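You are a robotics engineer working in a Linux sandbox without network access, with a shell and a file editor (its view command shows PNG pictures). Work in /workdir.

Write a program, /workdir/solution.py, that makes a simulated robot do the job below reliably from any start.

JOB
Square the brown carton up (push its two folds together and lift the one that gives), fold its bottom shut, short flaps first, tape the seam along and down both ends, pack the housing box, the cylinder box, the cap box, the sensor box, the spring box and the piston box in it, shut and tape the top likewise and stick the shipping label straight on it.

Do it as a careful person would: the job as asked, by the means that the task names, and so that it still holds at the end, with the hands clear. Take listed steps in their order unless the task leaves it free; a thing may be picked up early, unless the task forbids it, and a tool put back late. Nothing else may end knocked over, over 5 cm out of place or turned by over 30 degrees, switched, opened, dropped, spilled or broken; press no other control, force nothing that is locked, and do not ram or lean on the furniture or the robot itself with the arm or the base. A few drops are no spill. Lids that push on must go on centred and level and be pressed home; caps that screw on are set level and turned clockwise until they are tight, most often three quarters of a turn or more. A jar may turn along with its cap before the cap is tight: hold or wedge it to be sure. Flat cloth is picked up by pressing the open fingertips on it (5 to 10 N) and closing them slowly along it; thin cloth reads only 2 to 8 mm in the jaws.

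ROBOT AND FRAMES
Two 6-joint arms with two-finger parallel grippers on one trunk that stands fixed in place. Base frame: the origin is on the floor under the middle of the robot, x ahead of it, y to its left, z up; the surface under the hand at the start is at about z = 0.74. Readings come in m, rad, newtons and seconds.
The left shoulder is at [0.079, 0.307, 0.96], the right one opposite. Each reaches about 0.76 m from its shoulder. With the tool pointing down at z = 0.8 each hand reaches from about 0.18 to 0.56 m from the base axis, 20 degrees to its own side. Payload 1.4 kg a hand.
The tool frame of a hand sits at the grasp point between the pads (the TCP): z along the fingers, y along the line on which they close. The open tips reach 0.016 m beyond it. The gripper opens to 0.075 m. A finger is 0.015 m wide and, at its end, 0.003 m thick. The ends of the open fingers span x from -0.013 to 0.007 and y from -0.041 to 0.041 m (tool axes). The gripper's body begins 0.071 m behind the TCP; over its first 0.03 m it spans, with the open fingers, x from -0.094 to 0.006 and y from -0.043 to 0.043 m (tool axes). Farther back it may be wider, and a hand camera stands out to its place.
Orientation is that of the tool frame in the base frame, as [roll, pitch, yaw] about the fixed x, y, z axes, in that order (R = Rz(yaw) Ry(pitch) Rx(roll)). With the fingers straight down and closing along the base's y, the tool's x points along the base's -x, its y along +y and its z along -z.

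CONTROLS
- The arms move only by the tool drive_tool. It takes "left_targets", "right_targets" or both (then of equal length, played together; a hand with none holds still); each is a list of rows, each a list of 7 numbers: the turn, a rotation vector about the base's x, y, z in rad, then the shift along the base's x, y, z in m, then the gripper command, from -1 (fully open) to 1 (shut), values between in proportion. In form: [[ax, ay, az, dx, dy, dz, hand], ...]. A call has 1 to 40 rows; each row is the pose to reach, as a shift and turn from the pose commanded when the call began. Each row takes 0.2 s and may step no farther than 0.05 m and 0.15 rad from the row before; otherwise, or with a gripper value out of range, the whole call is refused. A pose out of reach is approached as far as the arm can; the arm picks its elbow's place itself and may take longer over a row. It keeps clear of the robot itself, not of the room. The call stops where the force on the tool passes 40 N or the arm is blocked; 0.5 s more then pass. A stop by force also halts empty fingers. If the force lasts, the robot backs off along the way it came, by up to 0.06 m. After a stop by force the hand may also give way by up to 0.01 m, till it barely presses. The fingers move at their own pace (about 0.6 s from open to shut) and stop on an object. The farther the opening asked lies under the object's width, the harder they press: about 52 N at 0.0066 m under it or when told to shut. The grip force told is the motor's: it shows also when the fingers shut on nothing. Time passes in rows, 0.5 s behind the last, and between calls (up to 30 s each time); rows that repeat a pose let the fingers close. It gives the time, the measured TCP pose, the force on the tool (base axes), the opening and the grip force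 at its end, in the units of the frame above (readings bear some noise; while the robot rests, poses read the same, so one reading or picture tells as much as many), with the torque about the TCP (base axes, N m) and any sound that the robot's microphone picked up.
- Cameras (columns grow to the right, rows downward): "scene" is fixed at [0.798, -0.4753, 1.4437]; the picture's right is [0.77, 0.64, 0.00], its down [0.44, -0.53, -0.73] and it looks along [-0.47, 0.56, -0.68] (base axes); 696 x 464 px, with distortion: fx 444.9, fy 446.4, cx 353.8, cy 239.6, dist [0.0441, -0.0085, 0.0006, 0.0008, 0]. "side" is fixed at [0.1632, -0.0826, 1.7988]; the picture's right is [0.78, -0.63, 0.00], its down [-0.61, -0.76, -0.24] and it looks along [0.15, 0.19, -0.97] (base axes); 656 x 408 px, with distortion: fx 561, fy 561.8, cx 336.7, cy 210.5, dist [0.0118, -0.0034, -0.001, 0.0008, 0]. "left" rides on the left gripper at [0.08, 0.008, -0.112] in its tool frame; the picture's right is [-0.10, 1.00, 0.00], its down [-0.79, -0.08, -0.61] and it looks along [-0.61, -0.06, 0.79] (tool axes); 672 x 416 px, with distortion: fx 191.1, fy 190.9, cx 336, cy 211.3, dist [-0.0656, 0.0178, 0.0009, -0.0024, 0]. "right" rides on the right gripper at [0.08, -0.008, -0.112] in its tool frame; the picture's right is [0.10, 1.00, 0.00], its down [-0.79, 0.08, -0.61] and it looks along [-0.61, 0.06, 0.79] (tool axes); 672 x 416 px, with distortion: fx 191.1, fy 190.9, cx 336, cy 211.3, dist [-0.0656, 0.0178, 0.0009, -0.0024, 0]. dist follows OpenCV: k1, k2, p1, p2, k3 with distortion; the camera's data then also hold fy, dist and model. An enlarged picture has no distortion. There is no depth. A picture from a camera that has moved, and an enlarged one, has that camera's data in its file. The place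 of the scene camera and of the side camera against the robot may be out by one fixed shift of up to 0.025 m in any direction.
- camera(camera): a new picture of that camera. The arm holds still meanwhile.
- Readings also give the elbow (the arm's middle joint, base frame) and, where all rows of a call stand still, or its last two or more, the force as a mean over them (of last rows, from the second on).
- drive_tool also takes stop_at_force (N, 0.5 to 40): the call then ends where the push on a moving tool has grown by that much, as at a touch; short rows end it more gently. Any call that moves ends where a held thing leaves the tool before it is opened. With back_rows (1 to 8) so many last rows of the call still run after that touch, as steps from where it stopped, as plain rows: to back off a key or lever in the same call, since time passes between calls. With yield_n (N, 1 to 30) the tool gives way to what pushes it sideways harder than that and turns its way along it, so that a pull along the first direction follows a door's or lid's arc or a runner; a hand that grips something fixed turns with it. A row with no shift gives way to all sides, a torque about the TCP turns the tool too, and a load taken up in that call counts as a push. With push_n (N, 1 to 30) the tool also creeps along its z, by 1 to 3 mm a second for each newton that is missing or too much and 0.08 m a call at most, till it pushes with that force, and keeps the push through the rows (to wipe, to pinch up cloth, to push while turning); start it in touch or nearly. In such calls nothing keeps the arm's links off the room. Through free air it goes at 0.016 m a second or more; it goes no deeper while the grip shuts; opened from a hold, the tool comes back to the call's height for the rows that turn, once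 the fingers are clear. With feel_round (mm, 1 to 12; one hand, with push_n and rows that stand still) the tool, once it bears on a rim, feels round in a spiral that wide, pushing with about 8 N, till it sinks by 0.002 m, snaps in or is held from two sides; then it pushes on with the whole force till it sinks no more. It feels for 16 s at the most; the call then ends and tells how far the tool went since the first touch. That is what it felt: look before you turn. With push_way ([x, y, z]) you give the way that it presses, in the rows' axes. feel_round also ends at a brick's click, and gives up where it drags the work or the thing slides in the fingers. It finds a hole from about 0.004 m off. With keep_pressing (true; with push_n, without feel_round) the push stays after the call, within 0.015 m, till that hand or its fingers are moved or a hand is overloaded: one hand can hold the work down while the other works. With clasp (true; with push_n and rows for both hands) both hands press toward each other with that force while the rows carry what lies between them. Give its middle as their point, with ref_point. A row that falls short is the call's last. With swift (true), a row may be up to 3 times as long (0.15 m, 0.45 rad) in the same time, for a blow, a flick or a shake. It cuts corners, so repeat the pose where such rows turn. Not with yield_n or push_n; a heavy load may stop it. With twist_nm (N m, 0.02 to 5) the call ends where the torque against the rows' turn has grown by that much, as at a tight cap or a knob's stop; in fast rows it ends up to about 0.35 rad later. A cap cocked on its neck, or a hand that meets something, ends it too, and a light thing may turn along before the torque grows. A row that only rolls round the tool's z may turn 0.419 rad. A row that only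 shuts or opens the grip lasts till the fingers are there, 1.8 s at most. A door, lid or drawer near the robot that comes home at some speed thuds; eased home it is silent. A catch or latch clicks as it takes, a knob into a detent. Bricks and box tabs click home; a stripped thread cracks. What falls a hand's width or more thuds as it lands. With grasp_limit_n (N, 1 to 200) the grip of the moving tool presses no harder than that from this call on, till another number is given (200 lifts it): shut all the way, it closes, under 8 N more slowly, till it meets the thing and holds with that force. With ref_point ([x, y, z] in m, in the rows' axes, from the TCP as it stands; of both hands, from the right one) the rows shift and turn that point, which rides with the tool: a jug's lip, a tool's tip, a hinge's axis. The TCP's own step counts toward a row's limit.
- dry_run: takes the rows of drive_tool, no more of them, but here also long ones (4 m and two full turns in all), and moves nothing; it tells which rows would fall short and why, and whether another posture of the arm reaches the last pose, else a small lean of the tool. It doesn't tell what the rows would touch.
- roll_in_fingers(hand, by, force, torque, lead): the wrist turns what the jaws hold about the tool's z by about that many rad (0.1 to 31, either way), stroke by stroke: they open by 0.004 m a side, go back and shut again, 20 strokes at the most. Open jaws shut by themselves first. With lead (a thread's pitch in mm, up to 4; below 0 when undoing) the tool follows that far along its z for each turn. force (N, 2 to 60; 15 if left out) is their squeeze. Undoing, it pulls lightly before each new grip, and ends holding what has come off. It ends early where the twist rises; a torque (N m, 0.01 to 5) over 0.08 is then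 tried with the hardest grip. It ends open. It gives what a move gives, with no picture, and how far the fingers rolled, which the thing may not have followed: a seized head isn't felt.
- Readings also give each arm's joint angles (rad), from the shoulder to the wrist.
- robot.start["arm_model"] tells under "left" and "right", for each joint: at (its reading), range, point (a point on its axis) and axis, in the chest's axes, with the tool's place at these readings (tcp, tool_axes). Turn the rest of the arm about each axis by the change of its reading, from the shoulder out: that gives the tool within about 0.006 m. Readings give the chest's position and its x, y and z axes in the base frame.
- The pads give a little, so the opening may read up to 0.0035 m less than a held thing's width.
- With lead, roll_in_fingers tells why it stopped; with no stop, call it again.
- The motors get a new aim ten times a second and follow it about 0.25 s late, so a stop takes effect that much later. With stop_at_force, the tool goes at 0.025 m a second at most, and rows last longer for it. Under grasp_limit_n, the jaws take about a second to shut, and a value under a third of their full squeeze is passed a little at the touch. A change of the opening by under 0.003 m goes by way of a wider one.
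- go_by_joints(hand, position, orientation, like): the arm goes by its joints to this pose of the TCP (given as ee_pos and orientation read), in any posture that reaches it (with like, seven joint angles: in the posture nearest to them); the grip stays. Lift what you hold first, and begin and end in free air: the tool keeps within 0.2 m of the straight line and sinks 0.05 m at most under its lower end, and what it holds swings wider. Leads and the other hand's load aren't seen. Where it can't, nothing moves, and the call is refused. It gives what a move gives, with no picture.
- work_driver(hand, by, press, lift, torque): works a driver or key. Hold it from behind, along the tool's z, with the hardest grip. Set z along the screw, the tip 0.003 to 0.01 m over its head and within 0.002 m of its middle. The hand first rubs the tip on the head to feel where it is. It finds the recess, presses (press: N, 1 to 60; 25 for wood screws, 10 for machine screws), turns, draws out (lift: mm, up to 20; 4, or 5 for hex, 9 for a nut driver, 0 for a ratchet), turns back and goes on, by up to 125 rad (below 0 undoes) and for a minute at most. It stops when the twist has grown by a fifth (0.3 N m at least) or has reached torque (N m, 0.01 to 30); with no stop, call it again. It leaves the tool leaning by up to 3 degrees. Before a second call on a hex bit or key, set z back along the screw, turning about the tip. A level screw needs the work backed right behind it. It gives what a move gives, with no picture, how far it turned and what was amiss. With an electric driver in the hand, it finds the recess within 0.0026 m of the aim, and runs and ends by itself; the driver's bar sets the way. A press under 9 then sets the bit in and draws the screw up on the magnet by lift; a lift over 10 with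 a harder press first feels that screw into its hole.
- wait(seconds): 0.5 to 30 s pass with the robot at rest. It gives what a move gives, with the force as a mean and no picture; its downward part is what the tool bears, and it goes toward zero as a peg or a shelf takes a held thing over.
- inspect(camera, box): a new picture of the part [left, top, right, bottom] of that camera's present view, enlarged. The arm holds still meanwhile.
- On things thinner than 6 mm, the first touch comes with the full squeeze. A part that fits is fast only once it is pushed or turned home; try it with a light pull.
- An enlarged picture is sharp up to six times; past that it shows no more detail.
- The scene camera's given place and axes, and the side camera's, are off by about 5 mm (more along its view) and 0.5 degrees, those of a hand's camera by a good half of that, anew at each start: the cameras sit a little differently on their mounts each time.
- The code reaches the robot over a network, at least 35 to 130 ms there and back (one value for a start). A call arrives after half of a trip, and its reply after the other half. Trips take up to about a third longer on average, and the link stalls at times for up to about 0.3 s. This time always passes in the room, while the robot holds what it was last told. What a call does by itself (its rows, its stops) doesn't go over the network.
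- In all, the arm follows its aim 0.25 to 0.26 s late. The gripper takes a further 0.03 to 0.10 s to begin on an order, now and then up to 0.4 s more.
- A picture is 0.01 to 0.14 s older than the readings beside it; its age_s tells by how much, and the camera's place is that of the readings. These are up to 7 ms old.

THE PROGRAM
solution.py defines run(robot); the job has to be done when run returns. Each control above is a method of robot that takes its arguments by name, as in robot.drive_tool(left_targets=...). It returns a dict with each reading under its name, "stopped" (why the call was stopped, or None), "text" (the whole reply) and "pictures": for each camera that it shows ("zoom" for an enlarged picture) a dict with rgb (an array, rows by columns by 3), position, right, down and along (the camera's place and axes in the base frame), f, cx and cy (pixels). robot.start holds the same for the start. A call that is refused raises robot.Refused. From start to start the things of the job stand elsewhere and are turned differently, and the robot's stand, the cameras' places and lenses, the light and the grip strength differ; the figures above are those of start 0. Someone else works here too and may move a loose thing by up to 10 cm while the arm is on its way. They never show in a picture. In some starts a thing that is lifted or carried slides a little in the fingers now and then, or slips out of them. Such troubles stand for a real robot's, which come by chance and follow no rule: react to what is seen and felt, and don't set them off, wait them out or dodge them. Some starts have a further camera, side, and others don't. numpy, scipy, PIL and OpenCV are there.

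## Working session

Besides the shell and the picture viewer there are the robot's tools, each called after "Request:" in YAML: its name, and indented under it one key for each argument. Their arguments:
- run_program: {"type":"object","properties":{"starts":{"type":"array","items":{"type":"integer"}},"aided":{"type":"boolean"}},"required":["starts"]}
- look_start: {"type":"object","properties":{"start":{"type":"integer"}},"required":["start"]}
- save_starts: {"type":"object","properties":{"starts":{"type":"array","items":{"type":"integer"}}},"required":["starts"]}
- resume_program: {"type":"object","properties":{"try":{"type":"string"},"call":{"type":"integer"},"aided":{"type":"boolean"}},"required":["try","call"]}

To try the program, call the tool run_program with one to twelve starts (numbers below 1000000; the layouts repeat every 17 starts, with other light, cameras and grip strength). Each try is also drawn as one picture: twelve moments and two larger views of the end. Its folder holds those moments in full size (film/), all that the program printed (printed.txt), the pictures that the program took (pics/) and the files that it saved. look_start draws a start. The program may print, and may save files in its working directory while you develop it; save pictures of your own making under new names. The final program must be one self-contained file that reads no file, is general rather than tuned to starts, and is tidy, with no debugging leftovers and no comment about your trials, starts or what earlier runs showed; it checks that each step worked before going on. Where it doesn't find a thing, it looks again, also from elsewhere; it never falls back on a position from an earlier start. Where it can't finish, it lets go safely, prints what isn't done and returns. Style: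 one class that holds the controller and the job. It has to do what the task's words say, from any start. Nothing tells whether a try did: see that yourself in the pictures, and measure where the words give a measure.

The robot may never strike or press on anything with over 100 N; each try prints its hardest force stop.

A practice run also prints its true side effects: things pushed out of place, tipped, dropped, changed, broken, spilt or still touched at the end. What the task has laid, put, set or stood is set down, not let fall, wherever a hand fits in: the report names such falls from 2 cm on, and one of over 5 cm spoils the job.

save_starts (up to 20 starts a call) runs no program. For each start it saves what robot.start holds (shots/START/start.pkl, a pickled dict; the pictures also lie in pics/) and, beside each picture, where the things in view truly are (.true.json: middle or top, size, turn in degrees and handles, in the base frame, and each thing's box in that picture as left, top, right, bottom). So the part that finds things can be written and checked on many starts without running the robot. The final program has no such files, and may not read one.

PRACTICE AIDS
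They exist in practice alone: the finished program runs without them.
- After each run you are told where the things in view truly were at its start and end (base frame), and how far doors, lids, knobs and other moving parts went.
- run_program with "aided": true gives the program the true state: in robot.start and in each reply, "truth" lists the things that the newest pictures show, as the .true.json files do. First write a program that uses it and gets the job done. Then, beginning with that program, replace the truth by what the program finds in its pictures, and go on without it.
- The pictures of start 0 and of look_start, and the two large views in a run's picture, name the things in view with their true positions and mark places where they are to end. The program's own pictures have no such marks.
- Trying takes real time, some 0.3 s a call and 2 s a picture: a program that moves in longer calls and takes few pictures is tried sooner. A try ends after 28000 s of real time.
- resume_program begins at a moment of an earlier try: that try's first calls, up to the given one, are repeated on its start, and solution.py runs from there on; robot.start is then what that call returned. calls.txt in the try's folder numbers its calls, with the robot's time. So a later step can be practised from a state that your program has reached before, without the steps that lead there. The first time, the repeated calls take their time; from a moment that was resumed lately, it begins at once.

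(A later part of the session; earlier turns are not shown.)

```bash
cd /workdir && cat src/h_carton.py dev.py solution.py; cat /tmp/t2.py tools/fake.py tools/pl.py tools/ed.py
```

```text
    # ------------------------------------------------------------ working on the carton

    def refind(self, views, model, guess, spread, screens, widely):
        """Fits a model that begins with x, y and yaw, seeking it round about if need be: numbers and share."""
        found = [fit(views, model, guess, spread, screens=screens)[::2]]
        middle = np.mean([part.pos for part in model(guess)], 0)
        for view in best_views(views, middle, 0.15, 2) if widely and found[0][1] < 0.8 else ():
            for _, *place in search([view], lambda *site: model(np.r_[site, guess[3:]]), guess[:2], 0.14,
                                    guess[2] + np.arange(-48, 49, 8), screens, 0.01)[:3]:
                found.append(fit(views, model, np.r_[place, guess[3:]], spread, screens=screens)[::2])
        return max(found, key=lambda result: result[1])

    def fit_carton(self, views, carton, widely):
        def shaped(x):
            return carton._replace(site=x[:3], corner=x[3], upper=x[4:])

        spread = np.r_[PLACE_DOUBT, 0.5 if carton.lower or carton.corner < 5 else 8,
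                       np.where(np.abs(carton.upper) < 10, 2, 12)]
        x, share = self.refind(views, lambda x: shaped(x).parts(), np.r_[carton.site, carton.corner, carton.upper],
                               spread, self.obstacles(["carton", "board"])[1:], widely)
        return shaped(x), share

    def see(self, *states):
        """Looks at the carton with all cameras and finds it in the likeliest of these states."""
        self.carton = states[0]
        x, y, height = self.carton.centre()
        site, idle = vec(x, y, self.carton.site[2]), [hand for hand in HANDS if not self.busy(hand)]
        self.approach(*at_site(site, self.steps_for(watching(height, idle), site, ())))
        views = self.watch(states[0].centre(), 0.27) + [self.look(hand) for hand in HANDS]
        for widely in (False, True):
            carton, share = max((self.fit_carton(views, state, widely) for state in states), key=lambda seen: seen[1])
            if share > 0.8:
                break
        if share < 0.55:
            raise RuntimeError("the carton is not as it should be")
        self.carton = carton
        for name in ("gun", "board"):
            self.update(name, views)
        return views

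    def update(self, name, views, widely=False):
        """Corrects a thing's place by the views; tells whether they show it."""
        place, share = self.refind(views, lambda x: THINGS[name].model(*x), self.places[name], PLACE_DOUBT,
                                   self.obstacles([name, "board"])[1:], widely)
        if share > 0.65:
            self.places[name] = place
        return share > 0.65

    def approach(self, step):
        """Takes the hands to a step, first the one that would be in the other's way."""
        def room(hand):
            other = OTHER[hand]
            return self.clearance(self.body(hand, getattr(step, hand)), self.body(other, self.aims[other]), STAND)

        for hand in sorted(aims_of(step), key=room, reverse=True):
            self.travel(hand, getattr(step, hand))

    def steps_for(self, recipe, site, without=("carton",)):
        plan = self.plan([recipe], site, without)
        if plan.margin < -0.02:
            raise RuntimeError("there is no room to work")
        return plan.steps[0]

    def perform(self, recipe):
        """Goes to a recipe's first step, checks from there where the carton is, and goes through the rest."""
        steps = self.steps_for(recipe, self.carton.site)
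        self.park(*set(HANDS) - set(aims_of(steps[0])))
        self.approach(at_site(self.carton.site, steps)[0])
        views = self.watch(self.carton.centre(), 0.27) + [self.look(hand) for hand in aims_of(steps[0])]
        seen, share = self.fit_carton(views, self.carton, False)
        if share < 0.5 or np.linalg.norm(seen.centre() - self.carton.centre()) > 0.015:
            raise RuntimeError("the carton has moved")
        self.carton = seen
        self.move(*at_site(seen.site, steps))

    def site_for(self, recipes, carton=None):
        """A better site for these recipes than the carton's own, or None if that will do."""
        carton = carton or self.carton
        here = min(self.plan(recipes, carton.site).margin,
                   *self.footing(rim_balls(carton), carton.site, planes(self.obstacles(["carton"]))))
        if here > 0.002:
            return None
        there = self.plan(recipes, carton.site, roaming=carton)
        return there.site if there.margin > here + 0.003 else None

    def square_up(self):
        recipes = [squaring(), ROLL_UP, pinching(90)]
        for _ in range(3):
            if (site := self.site_for(recipes)) is not None:
                self.perform(carrying(pressing(), pressing(), seen_from(self.carton.site, site), 1.8))
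                self.see(self.carton._replace(site=site), self.carton)
            else:
                break
        self.perform(squaring())
        self.see(self.carton._replace(corner=88), self.carton._replace(corner=35), self.carton)
        if self.carton.corner < 70:
            raise RuntimeError("the carton did not open")

    def stand_up(self):
        self.perform(ROLL_UP)
        self.see(*(self.carton._replace(lying=False, corner=corner) for corner in (85, 65)), self.carton)
        if self.carton.lying:
            raise RuntimeError("the carton did not stand up")

    def tuck_bottom(self):
        square = self.carton._replace(corner=90)
        site = self.plan([tucking_bottom(), pinching(90)], square.site, roaming=square).site
        self.perform(carrying(pinching(self.carton.corner), pinching(92), seen_from(square.site, site)))
        self.see(square._replace(site=site), self.carton)
        self.perform(tucking_bottom())
        self.see(self.carton._replace(upper=(90, 0, 90, 0)))
        if min(self.carton.upper[::2]) < 80:
            raise RuntimeError("the short flaps did not stay down")

    def tow(self, recipes, liked, friction=0.3):
        """Drags the standing carton to where these recipes have most room."""
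        hold = towing(self.carton.centre()[2])
        site = self.plan([*recipes, hold], liked, roaming=self.carton).site
        self.perform(carrying(hold, hold, seen_from(self.carton.site, site), friction))
        self.see(self.carton._replace(site=site), self.carton)

    def shut_bottom(self):
        centre = self.carton.centre()[2]
        self.tow([shutting(centre), taping(centre)], TAPING_SITE)
        self.perform(shutting(centre))
        self.see(self.carton._replace(upper=(90, 90, 90, 90)))

    def take(self, name, recipe):
        """Takes up a thing by a recipe in the frame of its place, after a look from just above it."""
        for _ in range(4):
            place = self.places[name]
            turns = (0, 180) if name in BOXES else (0,)
            plan = min((self.plan([recipe], place + (0, 0, by), [name, "board"]) for by in turns),
                       key=lambda plan: np.linalg.norm(plan.costs))
            self.places[name], steps = plan.site, plan.steps[0]
            self.approach(at_site(plan.site, steps)[0])
            views = self.watch(vec(*place[:2], TABLE), 0.27) + [self.look(hand) for hand in aims_of(steps[0])]
            if not self.update(name, views, True):
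                raise RuntimeError(f"the {name} is not to be seen")
            if np.abs((self.places[name] - plan.site) / (0.012, 0.012, 10)).max() < 1:
                self.update(name, views[-1:])
                self.move(*at_site(self.places[name], steps))
                return self.places.pop(name)
        raise RuntimeError(f"the {name} does not lie still")

    def true_grasp(self, hand, views, parts, grasp):
        """How a hand truly holds a thing with these parts."""
        pos, rot = self.true_pose(hand)

        def changed(x):
            return grasp[0] + x[:3], from_rotvec(x[3:]) @ grasp[1]

        def model(x):
            axes = rot @ changed(x)[1].T
            return [part._replace(pos=pos - axes @ changed(x)[0], rot=axes) for part in parts]

        x, _, share = fit(views, model, np.zeros(6), (0.008, 0.001, 0.004, 0.015, 0.06, 0.015))
        self.log("   grasp", f3(x[:3] * 1e3, 1), f3(np.degrees(x[3:]), 1), round(share, 2))
        return changed(x if share > 0.4 else np.zeros(6))

    def take_gun(self):
        self.gun_home = self.take("gun", Recipe(taking_gun, []))

    def tape(self):
        centre, site = self.carton.centre()[2], self.carton.site
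        self.travel("right", at_site(site, self.steps_for(taping(centre), site))[0].right)
        views = self.watch(self.aims["right"].pos, 0.25) + [self.look("right")]
        self.grasp = self.true_grasp("right", views, lying_gun(0, 0, 0), GUN_GRASP)
        first, *steps = at_site(site, self.steps_for(taping(centre, self.grasp), site))
        self.move(first._replace(left=None), *steps)

    def tape_profile(self, views):
        """How much yellower the seam is than the card beside it, from the left leg's end to the right one's."""
        top, rot = self.carton.centre() + FACE * Z, turn(Z, self.carton.site[2])
        depths = np.arange(0.014, 0.036, 0.01)
        spots = ([(-END * X - depth * Z, -X) for depth in depths[::-1]]
                 + [(x * X, Z) for x in np.linspace(-0.1, 0.1, 21)] + [(END * X - depth * Z, X) for depth in depths])
        profile = np.full(len(spots), np.nan)
        for index, (spot, normal) in enumerate(spots):
            points = top + (spot + np.outer((-0.008, 0.008, -0.045, 0.045), Y)) @ rot.T
            for view in views:
                pixels = project(view, points)
                if unit(view["pose"][0] - points[0]) @ rot @ normal > 0.25 and sample(view["free"], pixels).min() > 0.9:
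                    yellow = sample(view["tone"], pixels) @ (1, -1, 0)
                    profile[index] = np.fmax(profile[index], yellow[:2].min() - yellow[2:].mean())
        return profile

    def check_tape(self):
        views = self.see(self.carton)
        self.log(f3(self.tape_profile(views) * 100, 0))
        cv2.imwrite(f'tape{self.n}.png', unroll(self, views))

    def put_gun_back(self):
        above, beside, down, low, high = at_site(self.gun_home, taking_gun(self.grasp))
        self.park("left")
        self.approach(high)
        self.move(low._replace(pace=0.012), down._replace(pace=0.004, hold=1, grips=None), beside._replace(hold=3), above)
        self.places["gun"] = self.gun_home

    def turn_over(self):
        self.perform(ROLL_DOWN)
        aside = OFF_MIDDLE * heading(self.carton.site[2] + 90)
        self.see(Carton(self.carton.site + aside, 90, lower=90), self.carton)
        self.perform(ROLL_OVER)
        self.see(self.carton._replace(site=self.carton.site - aside, lying=False), self.carton)

    def to_packing(self):
        self.tow([stowing(name) for name in BOXES], PACKING_SITE)

    def pack(self, name):
        self.take(name, taking_box(name, BOARD_TOP))
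        self.approach(at_site(self.carton.site, self.steps_for(stowing(name), self.carton.site))[0])
        grasp = self.true_grasp("left", [self.look("left")], box_parts(name, 0, 0, 0), box_grasp(name))
        self.perform(stowing(name, grasp))
"""dev wrapper: builds job from src/, logs calls, compares with truth, saves state for resume"""
import sys,os,glob,pickle,json,time,traceback,copy
os.environ.setdefault('OMP_NUM_THREADS','1'); os.environ.setdefault('OPENBLAS_NUM_THREADS','1')
SRC=''.join(open(_f).read() for _f in sorted(glob.glob('/workdir/src/*.py'))); open('job.py','w').write(SRC); exec(compile(SRC,os.path.abspath('job.py'),'exec'))
def f3(v,n=3): return ('['+' '.join(f'{x:.{n}f}' for x in v)+']').replace('-0 ','0 ').replace('-0]','0]')
class Dev(Packer):
    def __init__(s,robot,res=None):
        s.fh=open('log.txt','w'); s.rec=open('rec.pkl','wb'); s.n=0; s.truth={}; s.seen={}; s.t0=time.time(); s.npic=0
        if res:
            s.__dict__.update(pickle.load(open(res,'rb'))); s.robot=robot
            s.aims={h:a if len(a.load.balls) else a._replace(load=NO_LOAD) for h,a in s.aims.items()}
        else:
            super().__init__(robot); s.note('start',{},robot.start)
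    def log(s,*a): print(*a,file=s.fh,flush=True)
    def keep(s,tag):
        pickle.dump({k:v for k,v in s.__dict__.items() if k not in('robot','fh','rec','t0','npic','V','chunk','after')},open(f'state_{tag}.pkl','wb'))
        s.log(f'=== {tag} call {s.n} t={s.readings["time_s"]:.0f} real={time.time()-s.t0:.0f}')
    def note(s,control,a,r):
        pickle.dump((s.n,control,a,{**r,'pictures':{k:{**p,'rgb':cv2.imencode('.png',p['rgb'])[1]} for k,p in (r.get('pictures') or {}).items() if control in('start','camera','inspect')}}),s.rec); s.rec.flush()
        o=[]
        if control not in('camera','inspect'): s.fresh=set()
        for t in r.get('truth') or []:
            k=t['name']; s.truth[k]=t; s.fresh.add(k)
            if 'now' in t:
                a=''.join(w[0] if w!='back' else 'k' for w in k.split()[2:]); b=t['now']
                if a not in('kw','rw') and abs(s.seen.get(a,0)-b)>1.5: o.append(f'{a}={b:.0f}'); s.seen[a]=b
            elif 'centre' in t and 'hose' not in k:
                a=k.split()[-1] if 'box' not in k else k.split()[0]; b=np.r_[np.array(t['centre'])*1e3,t['yaw'],t['tilt']]
                if k in s.seen and np.abs(s.seen[k]-b).max()>2.5: o.append(a+f3(b,0)); s.seen[k]=b
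                s.seen.setdefault(k,b)
        return ' '.join(o)
    def call(s,control,**a):
        r=super().call(control,**a); s.n+=1; s.extra=s.note(control,a,r)
        ex=[l[:160] for l in r['text'].split('\n') if l and not l.startswith(('stops so far','left_','right_','chest','time_s','left joints allow','right joints allow','taken','hardest press','head pan'))]
        if ex and control=='drive_tool': s.extra+=' !! '+' | '.join(ex)
        if control!='drive_tool' and s.extra: s.log(f'#{s.n}',s.extra)
        return r
    chunk=40
    def drive(s,steps):
        n=len(next(iter(steps.values()))); k=40 if any(f.name=='travel' for f in traceback.extract_stack()) else s.chunk
        for i in range(0,n,k): s.drive1({h:P[i:i+k] for h,P in steps.items()})
    after=None
    def drive1(s,steps):
        try: super().drive(steps)
        finally:
            fr=[f for f in traceback.extract_stack() if f.filename.endswith('job.py') and f.name not in('move','travel','drive','settle')] or traceback.extract_stack()[-3:-2]
            o=f'#{s.n} {fr[-1].name[:7]}'
            for h,P in steps.items():
                p,R=s.true_pose(h); a=P[-1]; F=np.array(s.readings[h+'_force']); e=(p+R@a.at-a.pos-a.rot@a.at)*1e3
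                o+=f' {h[0].upper()}'+(f'e{f3(e,0)}' if abs(e).max()>3 else '')+(f'F{f3(F,0)}' if abs(F).max()>4 else '')
                if s.readings[h+'_grip_force']>3 and s.opening(h)>.0002: o+=f" op{s.opening(h)*1e3:.1f}"
            if s.after==s.roller: s.roller(' '.join(re.findall('heard: (.*)',s.extra)))
            elif not(fr[-1].name in('survey','park','approach') and not s.extra):
                s.log(o,s.extra)
                if s.after: s.after()
    def fit_carton(s,views,carton,widely):
        c,sh=super().fit_carton(views,carton,widely); o=f'   fit{len(views)}{"W"*widely} {sh:.2f} {f3(c.site*[1e3,1e3,1],0)} c{c.corner:.0f} {f3(c.upper,0)}'
        t=s.true_carton()
        if t: o+=' err'+f3(np.r_[(c.centre()-t[0]-s.gauge)*1e3,wrap(c.site[2]-t[1],180)],0)
        if sh>.45: s.log(o)
        s.npic+=1; cv2.imwrite(f'fit{s.n}_{s.npic}.jpg',np.hstack([crop(v,c.parts(),c.centre(),.24,360) for v in views])); return c,sh
    def true_carton(s):
        W={k:s.truth['brown carton'+k] for k in('',' back wall',' left wall',' right wall') if 'brown carton'+k in s.fresh}
        for a,b in(('',' back wall'),(' left wall',' right wall')):
            if a in W and b in W: p,q=np.array(W[a]['centre']),np.array(W[b]['centre']); return (p+q)/2,(azimuth(q-p) if a else W[a]['yaw'])
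    def plan(s,recipes,site,*a,**k):
        t=time.time(); p=super().plan(recipes,site,*a,**k)
        if (p.margin<.006 or k.get('roaming')) and 'spy' not in recipes[0].steps.__qualname__: s.log(f'   plan {" ".join(r.steps.__qualname__[:7] for r in recipes)} m{p.margin*1e3:.0f}',f3(p.site*[1e3,1e3,1],0) if k.get('roaming') else '',f'{time.time()-t:.0f}s')
        return p
    def stages(s,*names):
        for n in names:
            try: getattr(s,n.split('-')[0])(*n.split('-')[1:]) if isinstance(n,str) else n()
            except Exception as e:
                s.log('FAIL',n,repr(e) if isinstance(e,RuntimeError) else repr(e)+' '.join(f'{f.name}:{f.lineno}' for f in traceback.extract_tb(e.__traceback__))); s.keep('fail'); s.carton and s.watch(s.carton.centre(),.25); return False
            if n=='survey': s.compare()
            s.keep(n if isinstance(n,str) else n.__name__)
        return True
    gauge=np.zeros(3)
    def roller(s,x=''):
        a=s.aims['right']; p,R=s.true_pose('right'); g=getattr(s,'grasp',GUN_GRASP); G=R@g[1].T; C=turn(Z,-s.carton.site[2]); top=s.carton.centre()+FACE*Z
        o=f"#{s.n} {x} tilt{np.degrees(np.arctan2(-G[2,0],(C@G)[0,0])):.0f} ax{f3(np.degrees(C@G[:,2])[::2],0)} aim{f3(C@(a.pos+a.rot@a.at-top)*1e3,0)} is{f3(C@(p+R@a.at-top)*1e3,0)}"
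        if 'red tape gun' in s.fresh: o+=' true-est'+f3(C@(s.truth['red tape gun']['centre']+s.gauge-p+G@g[0])*1e3,0)
        s.log(o)
    def compare(s):
        t=s.truth.get('brown carton back wall')
        if t: s.gauge=np.r_[(s.places['carton']+.075*heading(s.places['carton'][2])-t['centre'])[:2],0]
        o=''
        for n,p in s.places.items():
            t=s.truth.get({'carton':'brown carton','gun':'red tape gun','label':'shipping label','board':'order board'}.get(n,n+' box'))
            if t:
                c=np.array(t['centre'])+(.075*heading(t['yaw']) if n=='carton' else 0)
                o+=f' {n[:3]}'+f3(np.r_[(p[:2]-c[:2])*1e3,wrap(p[2]-t['yaw']-(90 if n=='label' else 0),360 if n in('gun','label') else 180)],0)
        s.log('err',o)
def paint(v,parts,dim=True):
    im=np.ascontiguousarray((v['rgb']*((.7+.3*v['free'][...,None]) if dim else 1))[...,::-1].astype(np.uint8))
    if parts:
        o=outline(v,parts)
        for p,i in zip(o.pixel,o.inner): cv2.circle(im,tuple(np.round(p).astype(int).tolist()),1,(255,0,255) if i else (0,0,255),-1)
    return im
def records(run):
    f=open(run+'/rec.pkl','rb')
    while True:
        try: n,c,a,r=pickle.load(f)
        except EOFError: return
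        for p in r['pictures'].values(): p['rgb']=cv2.imdecode(p['rgb'],1)
        yield n,c,a,r
class Replay:
    Refused=ValueError
    def __init__(s,run): s.it=records(run); s.start=next(s.it)[3]
    def __getattr__(s,k):
        def f(**a):
            n,c,_,r=next(s.it); assert c==k,(n,c,k); return r
        return f
def crop(v,parts,p,r,size=260):
    c=project(v,p)[0]; k=size/2/(r*v['focal'][0]/max(.05,(p-v['pose'][0])@v['pose'][1][:,2]))
    im=cv2.warpAffine(np.ascontiguousarray((v['rgb']*(.8+.2*v['free'][...,None]))[...,::-1]),np.array([[k,0,size/2-k*c[0]],[0,k,size/2-k*c[1]]]),(size,size),flags=cv2.INTER_CUBIC).clip(0,255).astype(np.uint8)
    if parts:
        o=outline(v,parts)
        for q,i in zip((o.pixel-c)*k+size/2,o.inner): cv2.circle(im,tuple(np.round(q).astype(int).tolist()),1,(255,255,0) if i else (255,0,255),-1)
    return im
def roll(d,x,z,tilt,along=0,up=0,y=-.003,**how):
    a=holding(GUN_LOAD,d.grasp,vec(x,y,d.carton.centre()[2]+FACE+z),turn(Y,tilt)@turn(X,90),ROLLER,vec(along,0,up))
    d.move(*at_site(d.carton.site,[Step(right=a,**{'pace':.006,**how})]))
def shot(d,p,r,cams=('scene','side'),size=300):
    p=d.carton.centre()+turn(Z,d.carton.site[2])@vec(*p)
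    vs=[v for v in d.watch(p,r) if v['camera'] in cams]+[d.look(h) for h in HANDS if h in cams]
    d.V=getattr(d,'V',[])+[np.vstack([(255*(crop(v,None,p,r,size)/255)**.75).astype(np.uint8) for v in vs])]; cv2.imwrite('/workdir/v/a.png',np.hstack(d.V))
def unroll(d,views,c=None):
    """the seam's band, unrolled: left wall, top, right wall; best view of each"""
    c=c or d.carton; o=[]; R=turn(Z,c.site[2]); top=c.centre()+FACE*Z
    vv=np.arange(.06,-.06,-.001)[:,None,None]*Y
    for n,P in((-X,-END*X+np.arange(-.09,0,.001)[:,None]*Z),(Z,np.arange(-END,END,.001)[:,None]*X),(X,END*X-np.arange(0,.09,.001)[:,None]*Z)):
        Q=top+(P+vv)@R.T; m=Q.mean((0,1))
        v=max(views,key=lambda v:sample(v['free'],project(v,Q)).mean()**3*min(v['focal'][0],900)*((v['pose'][0]-m)@R@n)/np.linalg.norm(v['pose'][0]-m)**2)
        im=sample(v['rgb'],project(v,Q)); im=(im*150/np.median(im[...,0])).clip(0,255); im[:4,::10]=255; o+=[im,0*im[:,:2]]
    return np.hstack(o)[...,::-1].astype(np.uint8)
import sys; sys.path.insert(0,'/workdir')
from dev import *
def run(robot):
    d=Dev(robot,'/workdir/runs/054_start22/state_take_gun.pkl')
    d.chunk=14; d.after=d.roller
    if not d.stages('tape'): return
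    d.chunk=40; d.after=None
    d.stages('put_gun_back','check_tape','turn_over','to_packing')
import sys; sys.path.insert(0,'/workdir/tools')
from pl import *
from fake import dry
d=dry(sys.argv[1],sys.argv[2]); d.gun_grasp=lambda:GUN_GRASP; d.keep=lambda t:0; d.stages(*sys.argv[3:])
print(' | '.join(l.strip()[:400] for l in open('log.txt') if not l.startswith(('#','==='))))
"""kinematic stand-in robot, for catching errors offline"""
import sys; sys.path.insert(0,'/workdir')
from dev import *
class Fake:
    Refused=ValueError
    def __init__(s,start): s.start=start; s.st={**start,'text':'','stopped':None}; s.rows=0
    def drive_tool(s,**k):
        s.st=dict(s.st)
        for h in HANDS:
            if h+'_targets' in k:
                T=np.array(k[h+'_targets']); T0=np.r_[[np.zeros(7)],T]
                assert len(T)<=40 and np.linalg.norm(np.diff(T0[:,3:6],axis=0),axis=1).max()<=.05 and max(np.linalg.norm(to_rotvec(from_rotvec(a[:3])@from_rotvec(b[:3]).T)) for a,b in zip(T0,T0[1:]))<=.15 and abs(T[:,6]).max()<=1
                r=T[-1]; s.st[h+'_ee_pos']=s.st[h+'_ee_pos']+r[3:6]; s.st[h+'_orientation']=Rotation.from_matrix(from_rotvec(r[:3])@Rotation.from_euler('xyz',s.st[h+'_orientation']).as_matrix()).as_euler('xyz'); s.st[h+'_opening']=(1-r[6])*WIDE/2
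        s.st['time_s']+=.2*len(T)+.6; return s.st
    def camera(s,**k): return s.st
    def wait(s,**k): return s.st
class Dry(Dev):
    """no vision: everything is as expected"""
    def look(s,c): return None
    def move(s,*st): super().move(*(x._replace(grips=None,exact=False) for x in st))
    def watch(s,*a): return []
    def fit_carton(s,views,c,w): return c,.9
    def true_grasp(s,h,v,p,g): return g
    def keep(s,t): pass
    def note(s,*a): return ''
    def update(s,*a,**k): return True
def dry(run,tag='re'):
    os.makedirs(f'/tmp/mock/{run}',exist_ok=True); os.chdir(f'/tmp/mock/{run}')
    d=Dry(None,f'/workdir/runs/{run}/state_{tag}.pkl'); d.robot=Fake({**d.readings,'pictures':{}})
    if tag=='re': d.carton=flat_carton(*d.places['carton'])
    d.sent={h:d.read_pose(h) for h in HANDS}; d.aims={h:Aim(*d.true_pose(h),d.aims[h].opening,load=d.aims[h].load) for h in HANDS}; return d
import sys; sys.path.insert(0,'/workdir/tools')
from maps import *
from multiprocessing import Pool
def get(s):
    d=load(RUNS[s]); d.carton=flat_carton(*d.places['carton']); return d
def spy(r,o):
    def f(*a): o[:]=a; return r.steps(*a)
    return Recipe(f,r.choices)
def P(d,rs,site,**k):
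    os_=[[] for r in rs]; t=time.time(); m,s,pl,co=d.plan([spy(r,o) for r,o in zip(rs,os_)],site,**k); parts=planes(d.obstacles(k.get('without',('carton',)))); w=[]
    for i,st in enumerate(pl):
        lab=[f'{i}.{j}{h[0]}{x}' for j,q in enumerate(st) for h in aims_of(q) for x in 'jc']; w+=zip(d.margins(at_site(s,st),parts),lab)
    if k.get('roaming'): w+=zip(d.footing(rim_balls(k['roaming']),s,parts),('things','room','edge'))
    return s,f"{m*1e3:.0f} c{np.linalg.norm(co):.1f} {min(w)[1]} ({s[0]:.2f},{s[1]:.2f},{s[2]:.0f}) "+'|'.join(' '.join(f'{x*(1e3 if c[2]<1 and c[0]>-1 else 1):.0f}' for x,c in zip(o,r.choices)) for o,r in zip(os_,rs))+f' {time.time()-t:.0f}s'
def allof(f):
    S=[int(a) for a in sys.argv[1:]] or [s for s in sorted(RUNS) if s!=2]
    for s,o in zip(S,Pool(2).imap(f,S)): print(s,o,flush=True)
def sub(f,a,b):
    f='/workdir/'+(f if f.endswith('.py') else [x for x in __import__('glob').glob('src/*.py',root_dir='/workdir') if f in x][0]); s=open(f).read(); assert s.count(a)==1,(f,a,s.count(a)); open(f,'w').write(s.replace(a,b))
def cut(f,a,b,new=''):
    """replace from a up to (not including) b; b=None: to the end"""
    f='/workdir/'+(f if f.endswith('.py') else [x for x in __import__('glob').glob('src/*.py',root_dir='/workdir') if f in x][0]); s=open(f).read(); assert s.count(a)==1,(f,a,s.count(a)); i=s.index(a); j=s.index(b,i+1) if b else len(s); open(f,'w').write(s[:i]+new+s[j:]); return s[i:j]
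```

```bash
cd /workdir && cat src/c_vision.py
```

```text
# ---------------------------------------------------------------- models of the things

Prism = namedtuple("Prism", "normals offsets starts ends faces")
Part = namedtuple("Part", "shape pos rot colour")


def prism(corners, low, high):
    """A convex solid: a polygon, given anticlockwise, drawn out along z."""
    corners = np.asarray(corners, float)
    count = len(corners)
    index = np.arange(count)
    sides = np.roll(corners, -1, 0) - corners
    normals = np.column_stack([sides[:, 1], -sides[:, 0], 0 * index]) / np.linalg.norm(sides, axis=1)[:, None]
    foot, top = (np.column_stack([corners, np.full(count, z)]) for z in (low, high))
    return Prism(np.vstack([normals, -Z, Z]), np.r_[(normals * foot).sum(1), -low, high],
                 np.vstack([foot, top, foot]), np.vstack([np.roll(foot, -1, 0), np.roll(top, -1, 0), top]),
                 np.column_stack([np.tile(index, 3), np.r_[0 * index + count, 0 * index + count + 1, np.roll(index, 1)]]))


def block(x0, x1, y0, y1, z0, z1):
    return prism([(x0, y0), (x1, y0), (x1, y1), (x0, y1)], z0, z1)


def disc(x, y, radius, low, high):
    return prism([(x + radius * cos(a), y + radius * sin(a)) for a in range(0, 360, 15)], low, high)


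LENGTH, WIDTH, FLAP, CARD = 0.22, 0.15, 0.075, 0.0035
SHORT_HINGE, LONG_HINGE = 0.042, 0.0455
END = LENGTH / 2 + CARD
FLANK = WIDTH / 2 + CARD
RIM = LONG_HINGE + FLAP
FACE = LONG_HINGE + CARD / 2
WALLS = [block(-half, half, 0, CARD, -hinge, hinge)
         for half, hinge in ((WIDTH / 2, SHORT_HINGE), (LENGTH / 2, LONG_HINGE))]
FLAPS = [block(-half + 0.003, half - 0.003, -CARD / 2, CARD / 2, 0, FLAP) for half in (WIDTH / 2, LENGTH / 2)]


def carton_parts(centre, axes, corner=90, upper=(0, 0, 0, 0), lower=(0, 0, 0, 0)):
    """Walls and flaps. The axes are length u, width v and tube w; sides go +u, +v, -u, -v."""
    u, v, w = axes.T
    slant = cos(corner) * u + sin(corner) * v
    parts = []
    for index in range(4):
        sign, long = (1, 1, -1, -1)[index], index % 2
        middle = centre + sign * (WIDTH / 2 * slant if long else LENGTH / 2 * u)
        out = sign * (v if long else cross(slant, w))
        parts.append(Part(WALLS[long], middle, frame(w, y=out), "card"))
        for up, fold in ((w, upper[index]), (-w, lower[index])):
            hinge = middle + CARD / 2 * out + (LONG_HINGE if long else SHORT_HINGE) * up
            rot = frame(cos(fold) * up - sin(fold) * out, x=cross(out, up))
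            parts.append(Part(FLAPS[long], hinge, rot, "card"))
    return parts


class Carton(NamedTuple):
    """How the carton is: `upper` are the folds of the flaps that face up, or the robot while it lies."""
    site: np.ndarray
    corner: float = 2
    upper: tuple = (0, 0, 0, 0)
    lower: float = 0
    lying: bool = True

    def centre(self):
        if self.lying:
            slant = cos(self.corner) * heading(self.site[2]) + sin(self.corner) * Z
            return vec(*self.site[:2], TABLE + CARD) + WIDTH / 2 * slant
        return vec(*self.site[:2], TABLE + (FACE if self.lower else RIM))

    def parts(self):
        axes = turn(Z, self.site[2]) @ turn(X, 90 * self.lying)
        return carton_parts(self.centre(), axes, self.corner, self.upper, [self.lower] * 4)


def flat_carton(x, y, yaw):
    """The flat carton with its middle at x, y. A carton's site is the middle of what it rests on."""
    return Carton(vec(x, y, yaw) - WIDTH / 2 * heading(yaw))


@lru_cache(64)
def flat_parts(x, y, yaw):
    return flat_carton(x, y, yaw).parts()


BOARD_TOP = TABLE + 0.008
BOXES = {"housing": ("red", vec(0.088, 0.046, 0.030)), "cylinder": ("green", vec(0.088, 0.046, 0.034)),
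         "cap": ("blue", vec(0.088, 0.046, 0.036)), "sensor": ("white", vec(0.080, 0.036, 0.026)),
         "spring": ("yellow", vec(0.056, 0.042, 0.028)), "piston": ("black", vec(0.052, 0.046, 0.030))}
BOX_SHAPES = {name: block(-size[0] / 2, size[0] / 2, -size[1] / 2, size[1] / 2, 0, size[2])
              for name, (_, size) in BOXES.items()}
BOARD = block(-0.135, 0.135, -0.12, 0.12, 0, BOARD_TOP - TABLE)


@lru_cache(64)
def box_parts(name, x, y, yaw, foot=BOARD_TOP):
    return [Part(BOX_SHAPES[name], vec(x, y, foot), turn(Z, yaw), BOXES[name][0])]


def board_parts(x, y, yaw):
    return [Part(BOARD, vec(x, y, TABLE), turn(Z, yaw), "card")]


# The gun's frame: x from the handle to the roller, -y toward the work, z up while it lies on its side.
GUN_HEIGHT = 0.029
ROLLER, ROLLER_RADIUS = vec(0.142, -0.049, 0), 0.011
GUN = [(block(-0.15, -0.025, -0.0275, -0.0075, -0.015, 0.015), "red"),
       (disc(0.035, 0.0095, 0.053, -0.024, 0.024), "card"), (disc(0.035, 0.0095, 0.037, 0.0, 0.0245), "red"),
       (block(0.09, 0.15, -0.06, -0.02, -0.029, 0.027), "")]


def gun_parts(pos, rot):
    return [Part(shape, pos, rot, colour) for shape, colour in GUN]


def lying_gun(x, y, yaw):
    return gun_parts(vec(x, y, TABLE + GUN_HEIGHT), turn(Z, yaw))


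# The label's frame: x along its length, away from the end that sticks out of the feeder.
LABEL_LENGTH, LABEL_WIDTH, FEEDER_HEIGHT = 0.114, 0.076, 0.075
LABEL = block(-LABEL_LENGTH / 2, LABEL_LENGTH / 2, -LABEL_WIDTH / 2, LABEL_WIDTH / 2, -0.0002, 0.0002)
FEEDER = block(-0.034, 0.084, -0.06, 0.06, -FEEDER_HEIGHT, -0.001)


def feeder_parts(x, y, yaw):
    pose = vec(x, y, TABLE + FEEDER_HEIGHT), turn(Z, yaw)
    return [Part(LABEL, *pose, "paper"), Part(FEEDER, *pose, "")]


# A thing's model by x, y and yaw; the colour, width and height of the patch that it shows; how many
# such patches are worth a closer look; and the yaws to try.
Thing = namedtuple("Thing", "model colour width height patches yaws")
THINGS = {"carton": Thing(flat_parts, "card", 0.24, 0.01, 1, range(-180, 0, 6)),
          "board": Thing(board_parts, "card", 0.22, 0.008, 3, range(-180, 0, 6)),
          **{name: Thing(partial(box_parts, name), colour, 0.05, 0.025, 4, range(-180, 0, 12))
             for name, (colour, _) in sorted(BOXES.items(), key=lambda item: item[1][0] == "white")},
          "gun": Thing(lying_gun, "red", 0.09, 0.053, 2, range(-180, 180, 6)),
          "label": Thing(feeder_parts, "paper", 0.08, FEEDER_HEIGHT, 4, range(-110, 70, 10))}


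# ---------------------------------------------------------------- seeing

# Hue, its tolerance and the least and greatest saturation, in the plane of log(R/G) and log(B/G).
HUES = {"card": (-56, 16, 0.17, 9), "tape": (-58, 13, 0.52, 9), "red": (-3, 22, 0.33, 9),
        "green": (-143, 28, 0.33, 9), "blue": (116, 28, 0.28, 9), "yellow": (-84, 13, 0.38, 9),
        "table": (-162, 35, 0.11, 0.4)}
TABLE_TONE = vec(-0.21, -0.07, 0)

Edges = namedtuple("Edges", "part local pixel normal inner scale")


def ramp(value, edge, width):
    return np.clip(0.5 + (value - edge) / width, 0, 1)


def likeness(view, colour):
    """For each pixel, how much it looks like the named colour, from 0 to 1."""
    if colour not in view["maps"]:
        red, blue, light = cv2.split(view["tone"])
        saturation = np.hypot(red, blue)
        if colour == "white":
            like = ramp(-saturation, -0.16, 0.08) * ramp(light, -0.7, 0.2)
        elif colour == "paper":
            like = ramp(-saturation, -0.13, 0.1) * ramp(light, 0.25, 0.25)
        elif colour == "black":
            like = ramp(-saturation, -0.26, 0.1) * ramp(-light, 0.65, 0.3)
        else:
            hue, spread, least, most = HUES[colour]
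            off = np.abs(wrap(np.degrees(np.arctan2(blue, red)) - hue))
            like = ramp(-off, -spread, 10) * ramp(saturation, least, 0.12) * ramp(-saturation, -most, 0.12)
        view["maps"][colour] = like.astype(np.float32)
    return view["maps"][colour]


def project(view, points, pose=None):
    """Pixels of points in the base frame; those far outside the field get negative ones."""
    pos, rot = pose or view["pose"]
    local = (np.atleast_2d(points) - pos) @ rot
    depth = np.maximum(local[..., 2], 1e-6)
    x, y = np.clip(local[..., 0] / depth, -9, 9), np.clip(local[..., 1] / depth, -9, 9)
    k1, k2, p1, p2, k3 = view["dist"]
    r = x * x + y * y
    gain = 1 + r * (k1 + r * (k2 + r * k3))
    bent = np.stack([x * gain + 2 * p1 * x * y + p2 * (r + 2 * x * x),
                     y * gain + p1 * (r + 2 * y * y) + 2 * p2 * x * y], -1)
    return np.where(r[..., None] < 6, bent * view["focal"] + view["middle"], -999)


def rays(view, pixels):
    """Unit directions of pixels in the base frame."""
    (fx, fy), (cx, cy) = view["focal"], view["middle"]
    flat = cv2.undistortPointsIter(np.asarray(pixels, float).reshape(-1, 1, 2),
                                   np.array([[fx, 0, cx], [0, fy, cy], [0, 0, 1]]), view["dist"],
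                                   None, None, (3, 20, 1e-7))[:, 0]
    ways = np.column_stack([flat, np.ones(len(flat))]) @ view["pose"][1].T
    return ways / np.linalg.norm(ways, axis=1)[:, None]


def sample(image, pixels):
    """The image's values at an array of pixels; zero outside it."""
    flat = pixels.reshape(-1, 2).astype(np.float32)
    grid = np.resize(flat, (len(flat) // 1024 + 1, 1024, 2))
    values = cv2.remap(image, grid[..., 0], grid[..., 1], cv2.INTER_LINEAR)
    return values.reshape(-1, *image.shape[2:])[:len(flat)].reshape(pixels.shape[:-1] + image.shape[2:])


def first_hits(origin, ways, parts):
    """Distance to, index of and face normal of the first part that each ray meets."""
    nearest, which, normal = np.full(len(ways), np.inf), np.full(len(ways), -1), np.zeros((len(ways), 3))
    for index, part in enumerate(parts):
        normals = part.shape.normals @ part.rot.T
        slope = ways @ normals.T + 1e-12
        reach = (part.shape.offsets - normals @ (origin - part.pos)) / slope
        entries = np.where(slope < 0, reach, -np.inf)
        enter = entries.max(1)
        hit = (enter < np.where(slope > 0, reach, np.inf).min(1)) & (enter > 0) & (enter < nearest)
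        nearest[hit], which[hit], normal[hit] = enter[hit], index, normals[entries.argmax(1)[hit]]
    return nearest, which, normal


def outline(view, parts, screens=(), spacing=0.008):
    """Points on the edges of the parts that should show in the view; `screens` only hide them."""
    eye = view["pose"][0]
    owner, local, along, outward = [], [], [], []
    for index, part in enumerate(parts):
        shape = part.shape
        facing = shape.normals @ (part.rot.T @ (eye - part.pos)) > shape.offsets
        for edge in np.flatnonzero(facing[shape.faces[:, 0]] != facing[shape.faces[:, 1]]):
            run = shape.ends[edge] - shape.starts[edge]
            count = int(np.linalg.norm(run) / spacing + 0.5)
            if count and part.colour:
                local.append(shape.starts[edge] + np.outer((np.arange(count) + 0.5) / count, run))
                owner += [index] * count
                along += [part.rot @ unit(run)] * count
                outward += [part.rot @ shape.normals[shape.faces[edge]].sum(0)] * count
    owner, local = np.array(owner, int), np.vstack(local + [np.zeros((0, 3))])
    along, outward = np.reshape(along, (-1, 3)), np.reshape(outward, (-1, 3))
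    points = on_parts(parts, owner, local)
    distance = np.linalg.norm(points - eye, axis=1)
    ways = (points - eye) / distance[:, None]
    aside = np.cross(ways, along)
    aside *= (np.sign((aside * outward).sum(1)) / (np.linalg.norm(aside, axis=1) + 1e-9))[:, None]
    solids = list(parts) + list(screens)
    nudge = aside / distance[:, None]
    before, _, own_face = first_hits(eye, ways - 0.004 * nudge, solids)
    beyond, behind, next_face = first_hits(eye, ways + 0.004 * nudge, solids)
    colours = np.array([part.colour for part in solids] + [""])
    inner = colours[behind] == colours[owner]
    pixel = project(view, points)
    tangent = project(view, points + 0.001 * along) - pixel
    normal = tangent[:, ::-1] * (1, -1) / (np.linalg.norm(tangent, axis=1)[:, None] + 1e-9)
    scale = (normal * (project(view, points + 0.001 * aside) - pixel)).sum(1) / 0.001
    normal *= np.sign(scale)[:, None]
    keep = (np.minimum(before, beyond) > distance - 0.015) & (np.abs(scale) > 50)
    keep &= first_hits(eye, ways, solids)[0] > distance - 0.002
    keep &= ~inner | ((own_face * next_face).sum(1) < 0.7)
    if view["free"] is not None:
        keep &= sample(view["free"], pixel) > 0.9
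    return Edges(*(field[keep] for field in (owner, local, pixel, normal, inner, np.abs(scale))))


def on_parts(parts, owner, local):
    """Points given in their parts' frames, in the base frame."""
    rots, origins = np.array([part.rot for part in parts]), np.array([part.pos for part in parts])
    return np.einsum("nij,nj->ni", rots[owner], local) + origins[owner]


def match(view, parts, edges, reach):
    """Seeks each edge point across its edge, as far as `reach`: the pixels found and their quality."""
    if not len(edges.part):
        return edges.pixel, np.zeros(0)
    span = np.clip(reach * edges.scale, 3, 60)
    steps = np.arange(-int(span.max()) - 5, int(span.max()) + 6)
    tangent = edges.normal[:, ::-1] * (1, -1)
    lines = (edges.pixel[:, None, None] + steps[:, None, None] * edges.normal[:, None, None]
             + vec(-1.5, 0, 1.5)[:, None] * tangent[:, None, None])
    like = np.zeros(lines.shape[:2])
    colours = np.array([part.colour for part in parts])[edges.part]
    for colour in set(colours):
        like[colours == colour] = sample(likeness(view, colour), lines[colours == colour]).mean(2)
    shade = sample(view["rgb"], lines).mean(2)
    slope = np.linalg.norm(np.gradient(shade, axis=1), axis=2)
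    inside = np.maximum(np.roll(like, 1, 1), (np.roll(like, 2, 1) + np.roll(like, 3, 1)) / 2)
    outside = (np.roll(like, -2, 1) + np.roll(like, -3, 1) + np.roll(like, -4, 1)) / 3
    fits = np.where(edges.inner[:, None], 0.6 * inside * outside, np.clip(inside - outside, 0, 1))
    quality = fits * slope / (slope + np.where(edges.inner, 6, 2)[:, None])
    quality *= (slope >= np.roll(slope, 1, 1)) & (slope >= np.roll(slope, -1, 1)) & (np.abs(steps) <= span[:, None])
    free = sample(view["free"], lines[:, :, 1])
    quality *= (np.roll(free, 4, 1) > 0.9) & (np.roll(free, -4, 1) > 0.9)
    best = (quality * np.exp(-(steps / span[:, None]) ** 2)).argmax(1)
    rows = np.arange(len(best))
    low, top, high = (slope[rows, (best + k) % len(steps)] for k in (-1, 0, 1))
    offset = steps[best] + np.clip(0.5 * (high - low) / (2 * top - low - high + 1e-6), -0.5, 0.5)
    return edges.pixel + offset[:, None] * edges.normal, quality[rows, best]


def sightings(view, parts, reach, screens=(), spacing=0.008):
    """The edge points that were found, at the pixels where they were, and how many were sought."""
    edges = outline(view, parts, screens, spacing)
    pixel, quality = match(view, parts, edges, reach)
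    return Edges(*(field[quality > 0.25] for field in edges._replace(pixel=pixel))), np.sum(~edges.inner)


def misses(view, parts, edges, pose=None):
    """How far, in metres at the thing, the model's edges lie from where they were seen."""
    pixel = project(view, on_parts(parts, edges.part, edges.local), pose)
    return np.clip(((pixel - edges.pixel) * edges.normal).sum(1) / edges.scale, -0.1, 0.1)



def fit(views, model, guess, spread, reaches=(0.02, 0.012, 0.007, 0.004), screens=(), pose_of=None):
    """Fits the numbers of a model, and by `pose_of` those of the camera, to the edges in the views.

    `spread` gives the guess's standard deviations, or its covariance. Returns the numbers, their
    covariance and the share of the outline that was found where the model puts it.
    """
    guess, spread = np.array(guess, float), np.array(spread, float)
    covariance = np.diag(spread ** 2) if spread.ndim == 1 else spread
    whiten = np.linalg.inv(np.linalg.cholesky(covariance))
    steps = 0.01 * np.sqrt(np.diag(covariance))

    def gaps(x):
        parts = model(x)
        return np.concatenate([misses(view, parts, edges, pose_of and pose_of(x))
                               for view, (edges, _) in zip(views, seen)])

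    def residuals(x):
        return np.r_[gaps(x) / noise, whiten @ (x - guess)]

    x = guess
    for reach in reaches:
        for view in views if pose_of else ():
            view["pose"] = pose_of(x)
        seen = [sightings(view, model(x), reach, screens) for view in views]
        inner = np.concatenate([edges.inner for edges, _ in seen])
        blur = np.concatenate([1 / edges.scale for edges, _ in seen])
        noise = np.hypot(reach / 3, blur) * np.where(inner, 2, 1)
        x = least_squares(residuals, x, steps, 1, np.r_[np.full(len(noise), 0.7), np.full(len(x), np.inf)])
    now = residuals(x)
    good = np.abs(gaps(x)) < np.hypot(0.002, blur)
    slopes = np.column_stack([residuals(x + step) - now for step in np.diag(steps)]) / steps
    slopes = slopes[np.r_[good, np.ones(len(x), bool)]]
    return x, np.linalg.inv(slopes.T @ slopes), np.sum(good & ~inner) / (sum(n for _, n in seen) + 4)


def search(views, model, middle, radius, yaws, screens=(), step=0.006):
    """Tries a model at all places within `radius` of the middle: rows of score, x, y and yaw, best first."""
    shifts = np.mgrid[-radius:radius + 1e-6:step, -radius:radius + 1e-6:step, 0:1].reshape(3, -1).T
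    found = []
    for yaw in yaws:
        parts, score = model(*middle, yaw), np.zeros(len(shifts))
        for view in views:
            edges = outline({**view, "free": None}, parts, screens, 0.012)
            colours = np.array([part.colour for part in parts])[edges.part]
            for colour in set(colours):
                use = (colours == colour) & ~edges.inner
                pixels = project(view, on_parts(parts, edges.part[use], edges.local[use]) + shifts[:, None])
                across = edges.normal[use] * np.maximum(0.55 * step * edges.scale[use], 1.5)[:, None]
                like = likeness(view, colour)
                score += ((sample(like, pixels - across) - sample(like, pixels + across))
                          * sample(view["free"], pixels)).sum(1) / np.sum(~edges.inner)
        found.append((score.max(), *(middle + shifts[score.argmax(), :2]), yaw))
    peaks = [row for k, row in enumerate(found) if row[0] >= max(found[k - 1][0], found[(k + 1) % len(found)][0])]
    return np.array(sorted(peaks, reverse=True))


CELL = 0.01
FLOOR = np.stack(np.meshgrid(np.arange(-0.3, 1.0, CELL), np.arange(-0.9, 0.9, CELL), indexing="ij"), -1)


def from_above(view, image, height):
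    """The image laid on the grid FLOOR at this height."""
    return sample(image, project(view, np.dstack([FLOOR, np.full(FLOOR.shape[:2], height)])))


def on_floor(grid, points):
    return sample(grid, ((points[..., :2] - FLOOR[0, 0]) / CELL)[..., ::-1])


def mosaic(views, colour, height):
    """For each cell of FLOOR, how much it looks like the colour at this height above the table."""
    like = sum(from_above(view, likeness(view, colour) * view["free"], TABLE + height) for view in views)
    return like / (sum(from_above(view, view["free"], TABLE + height) for view in views) + 0.3)


def patches(cover, width, region, count):
    """The middles of the clearest patches of about this width within a region of FLOOR."""
    blur = width / CELL / 3
    cover = (cv2.GaussianBlur(cover, (0, 0), blur) - 0.9 * cv2.GaussianBlur(cover, (0, 0), 2 * blur)) * region
    middles = []
    while len(middles) < count and cover.max() > 0.03:
        middles.append(FLOOR[np.unravel_index(cover.argmax(), cover.shape)])
        cover[np.linalg.norm(FLOOR - middles[-1], axis=2) < width] = 0
    return middles


def best_views(views, point, radius, count):
    """The views that show most of a disc round the point, largest and from highest up."""
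    def worth(view):
        ring = project(view, [point + radius * heading(angle) for angle in range(0, 360, 30)])
        sight = view["pose"][0] - point
        return sample(view["free"], ring).mean() ** 4 * view["focal"][0] * sight[2] ** 2 / np.linalg.norm(sight) ** 3

    return sorted(views, key=worth, reverse=True)[:count]


def footprint(parts, margin=0.0):
    """The cells of FLOOR under the parts."""
    cells = np.zeros(FLOOR.shape[:2], np.uint8)
    for part in parts:
        corners = ((part.shape.starts @ part.rot.T + part.pos)[:, :2] - FLOOR[0, 0]) / CELL
        cv2.fillConvexPoly(cells, cv2.convexHull(np.round(corners[:, ::-1]).astype(np.int32)), 1)
    size = 2 * round(margin / CELL) + 1
    return cv2.dilate(cells, np.ones((size, size), np.uint8)) > 0


def depth_within(cells):
    """For each cell of FLOOR, how deep it lies within a region; below zero outside it."""
    return CELL * (cv2.distanceTransform(cells, cv2.DIST_L2, 5) - cv2.distanceTransform(1 - cells, cv2.DIST_L2, 5))


def colour_cast(view, tone):
    """A camera's colour cast and brightness, told by the green top of the table."""
    near = (np.abs(FLOOR[..., 0] - 0.45) < 0.25) & (np.abs(FLOOR[..., 1]) < 0.5)
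    tones = from_above(view, tone, TABLE)[near & (from_above(view, np.ones_like(tone[..., 0]), TABLE) > 0.99)]
    green = -tones[:, 0] - tones[:, 1]
    rough = np.median(tones[(green > np.percentile(green, 75)) & (green < np.percentile(green, 97))], 0)
    table = np.median(tones[np.linalg.norm(tones[:, :2] - rough[:2], axis=1) < 0.06], 0)
    return (table - TABLE_TONE).astype(np.float32)
```

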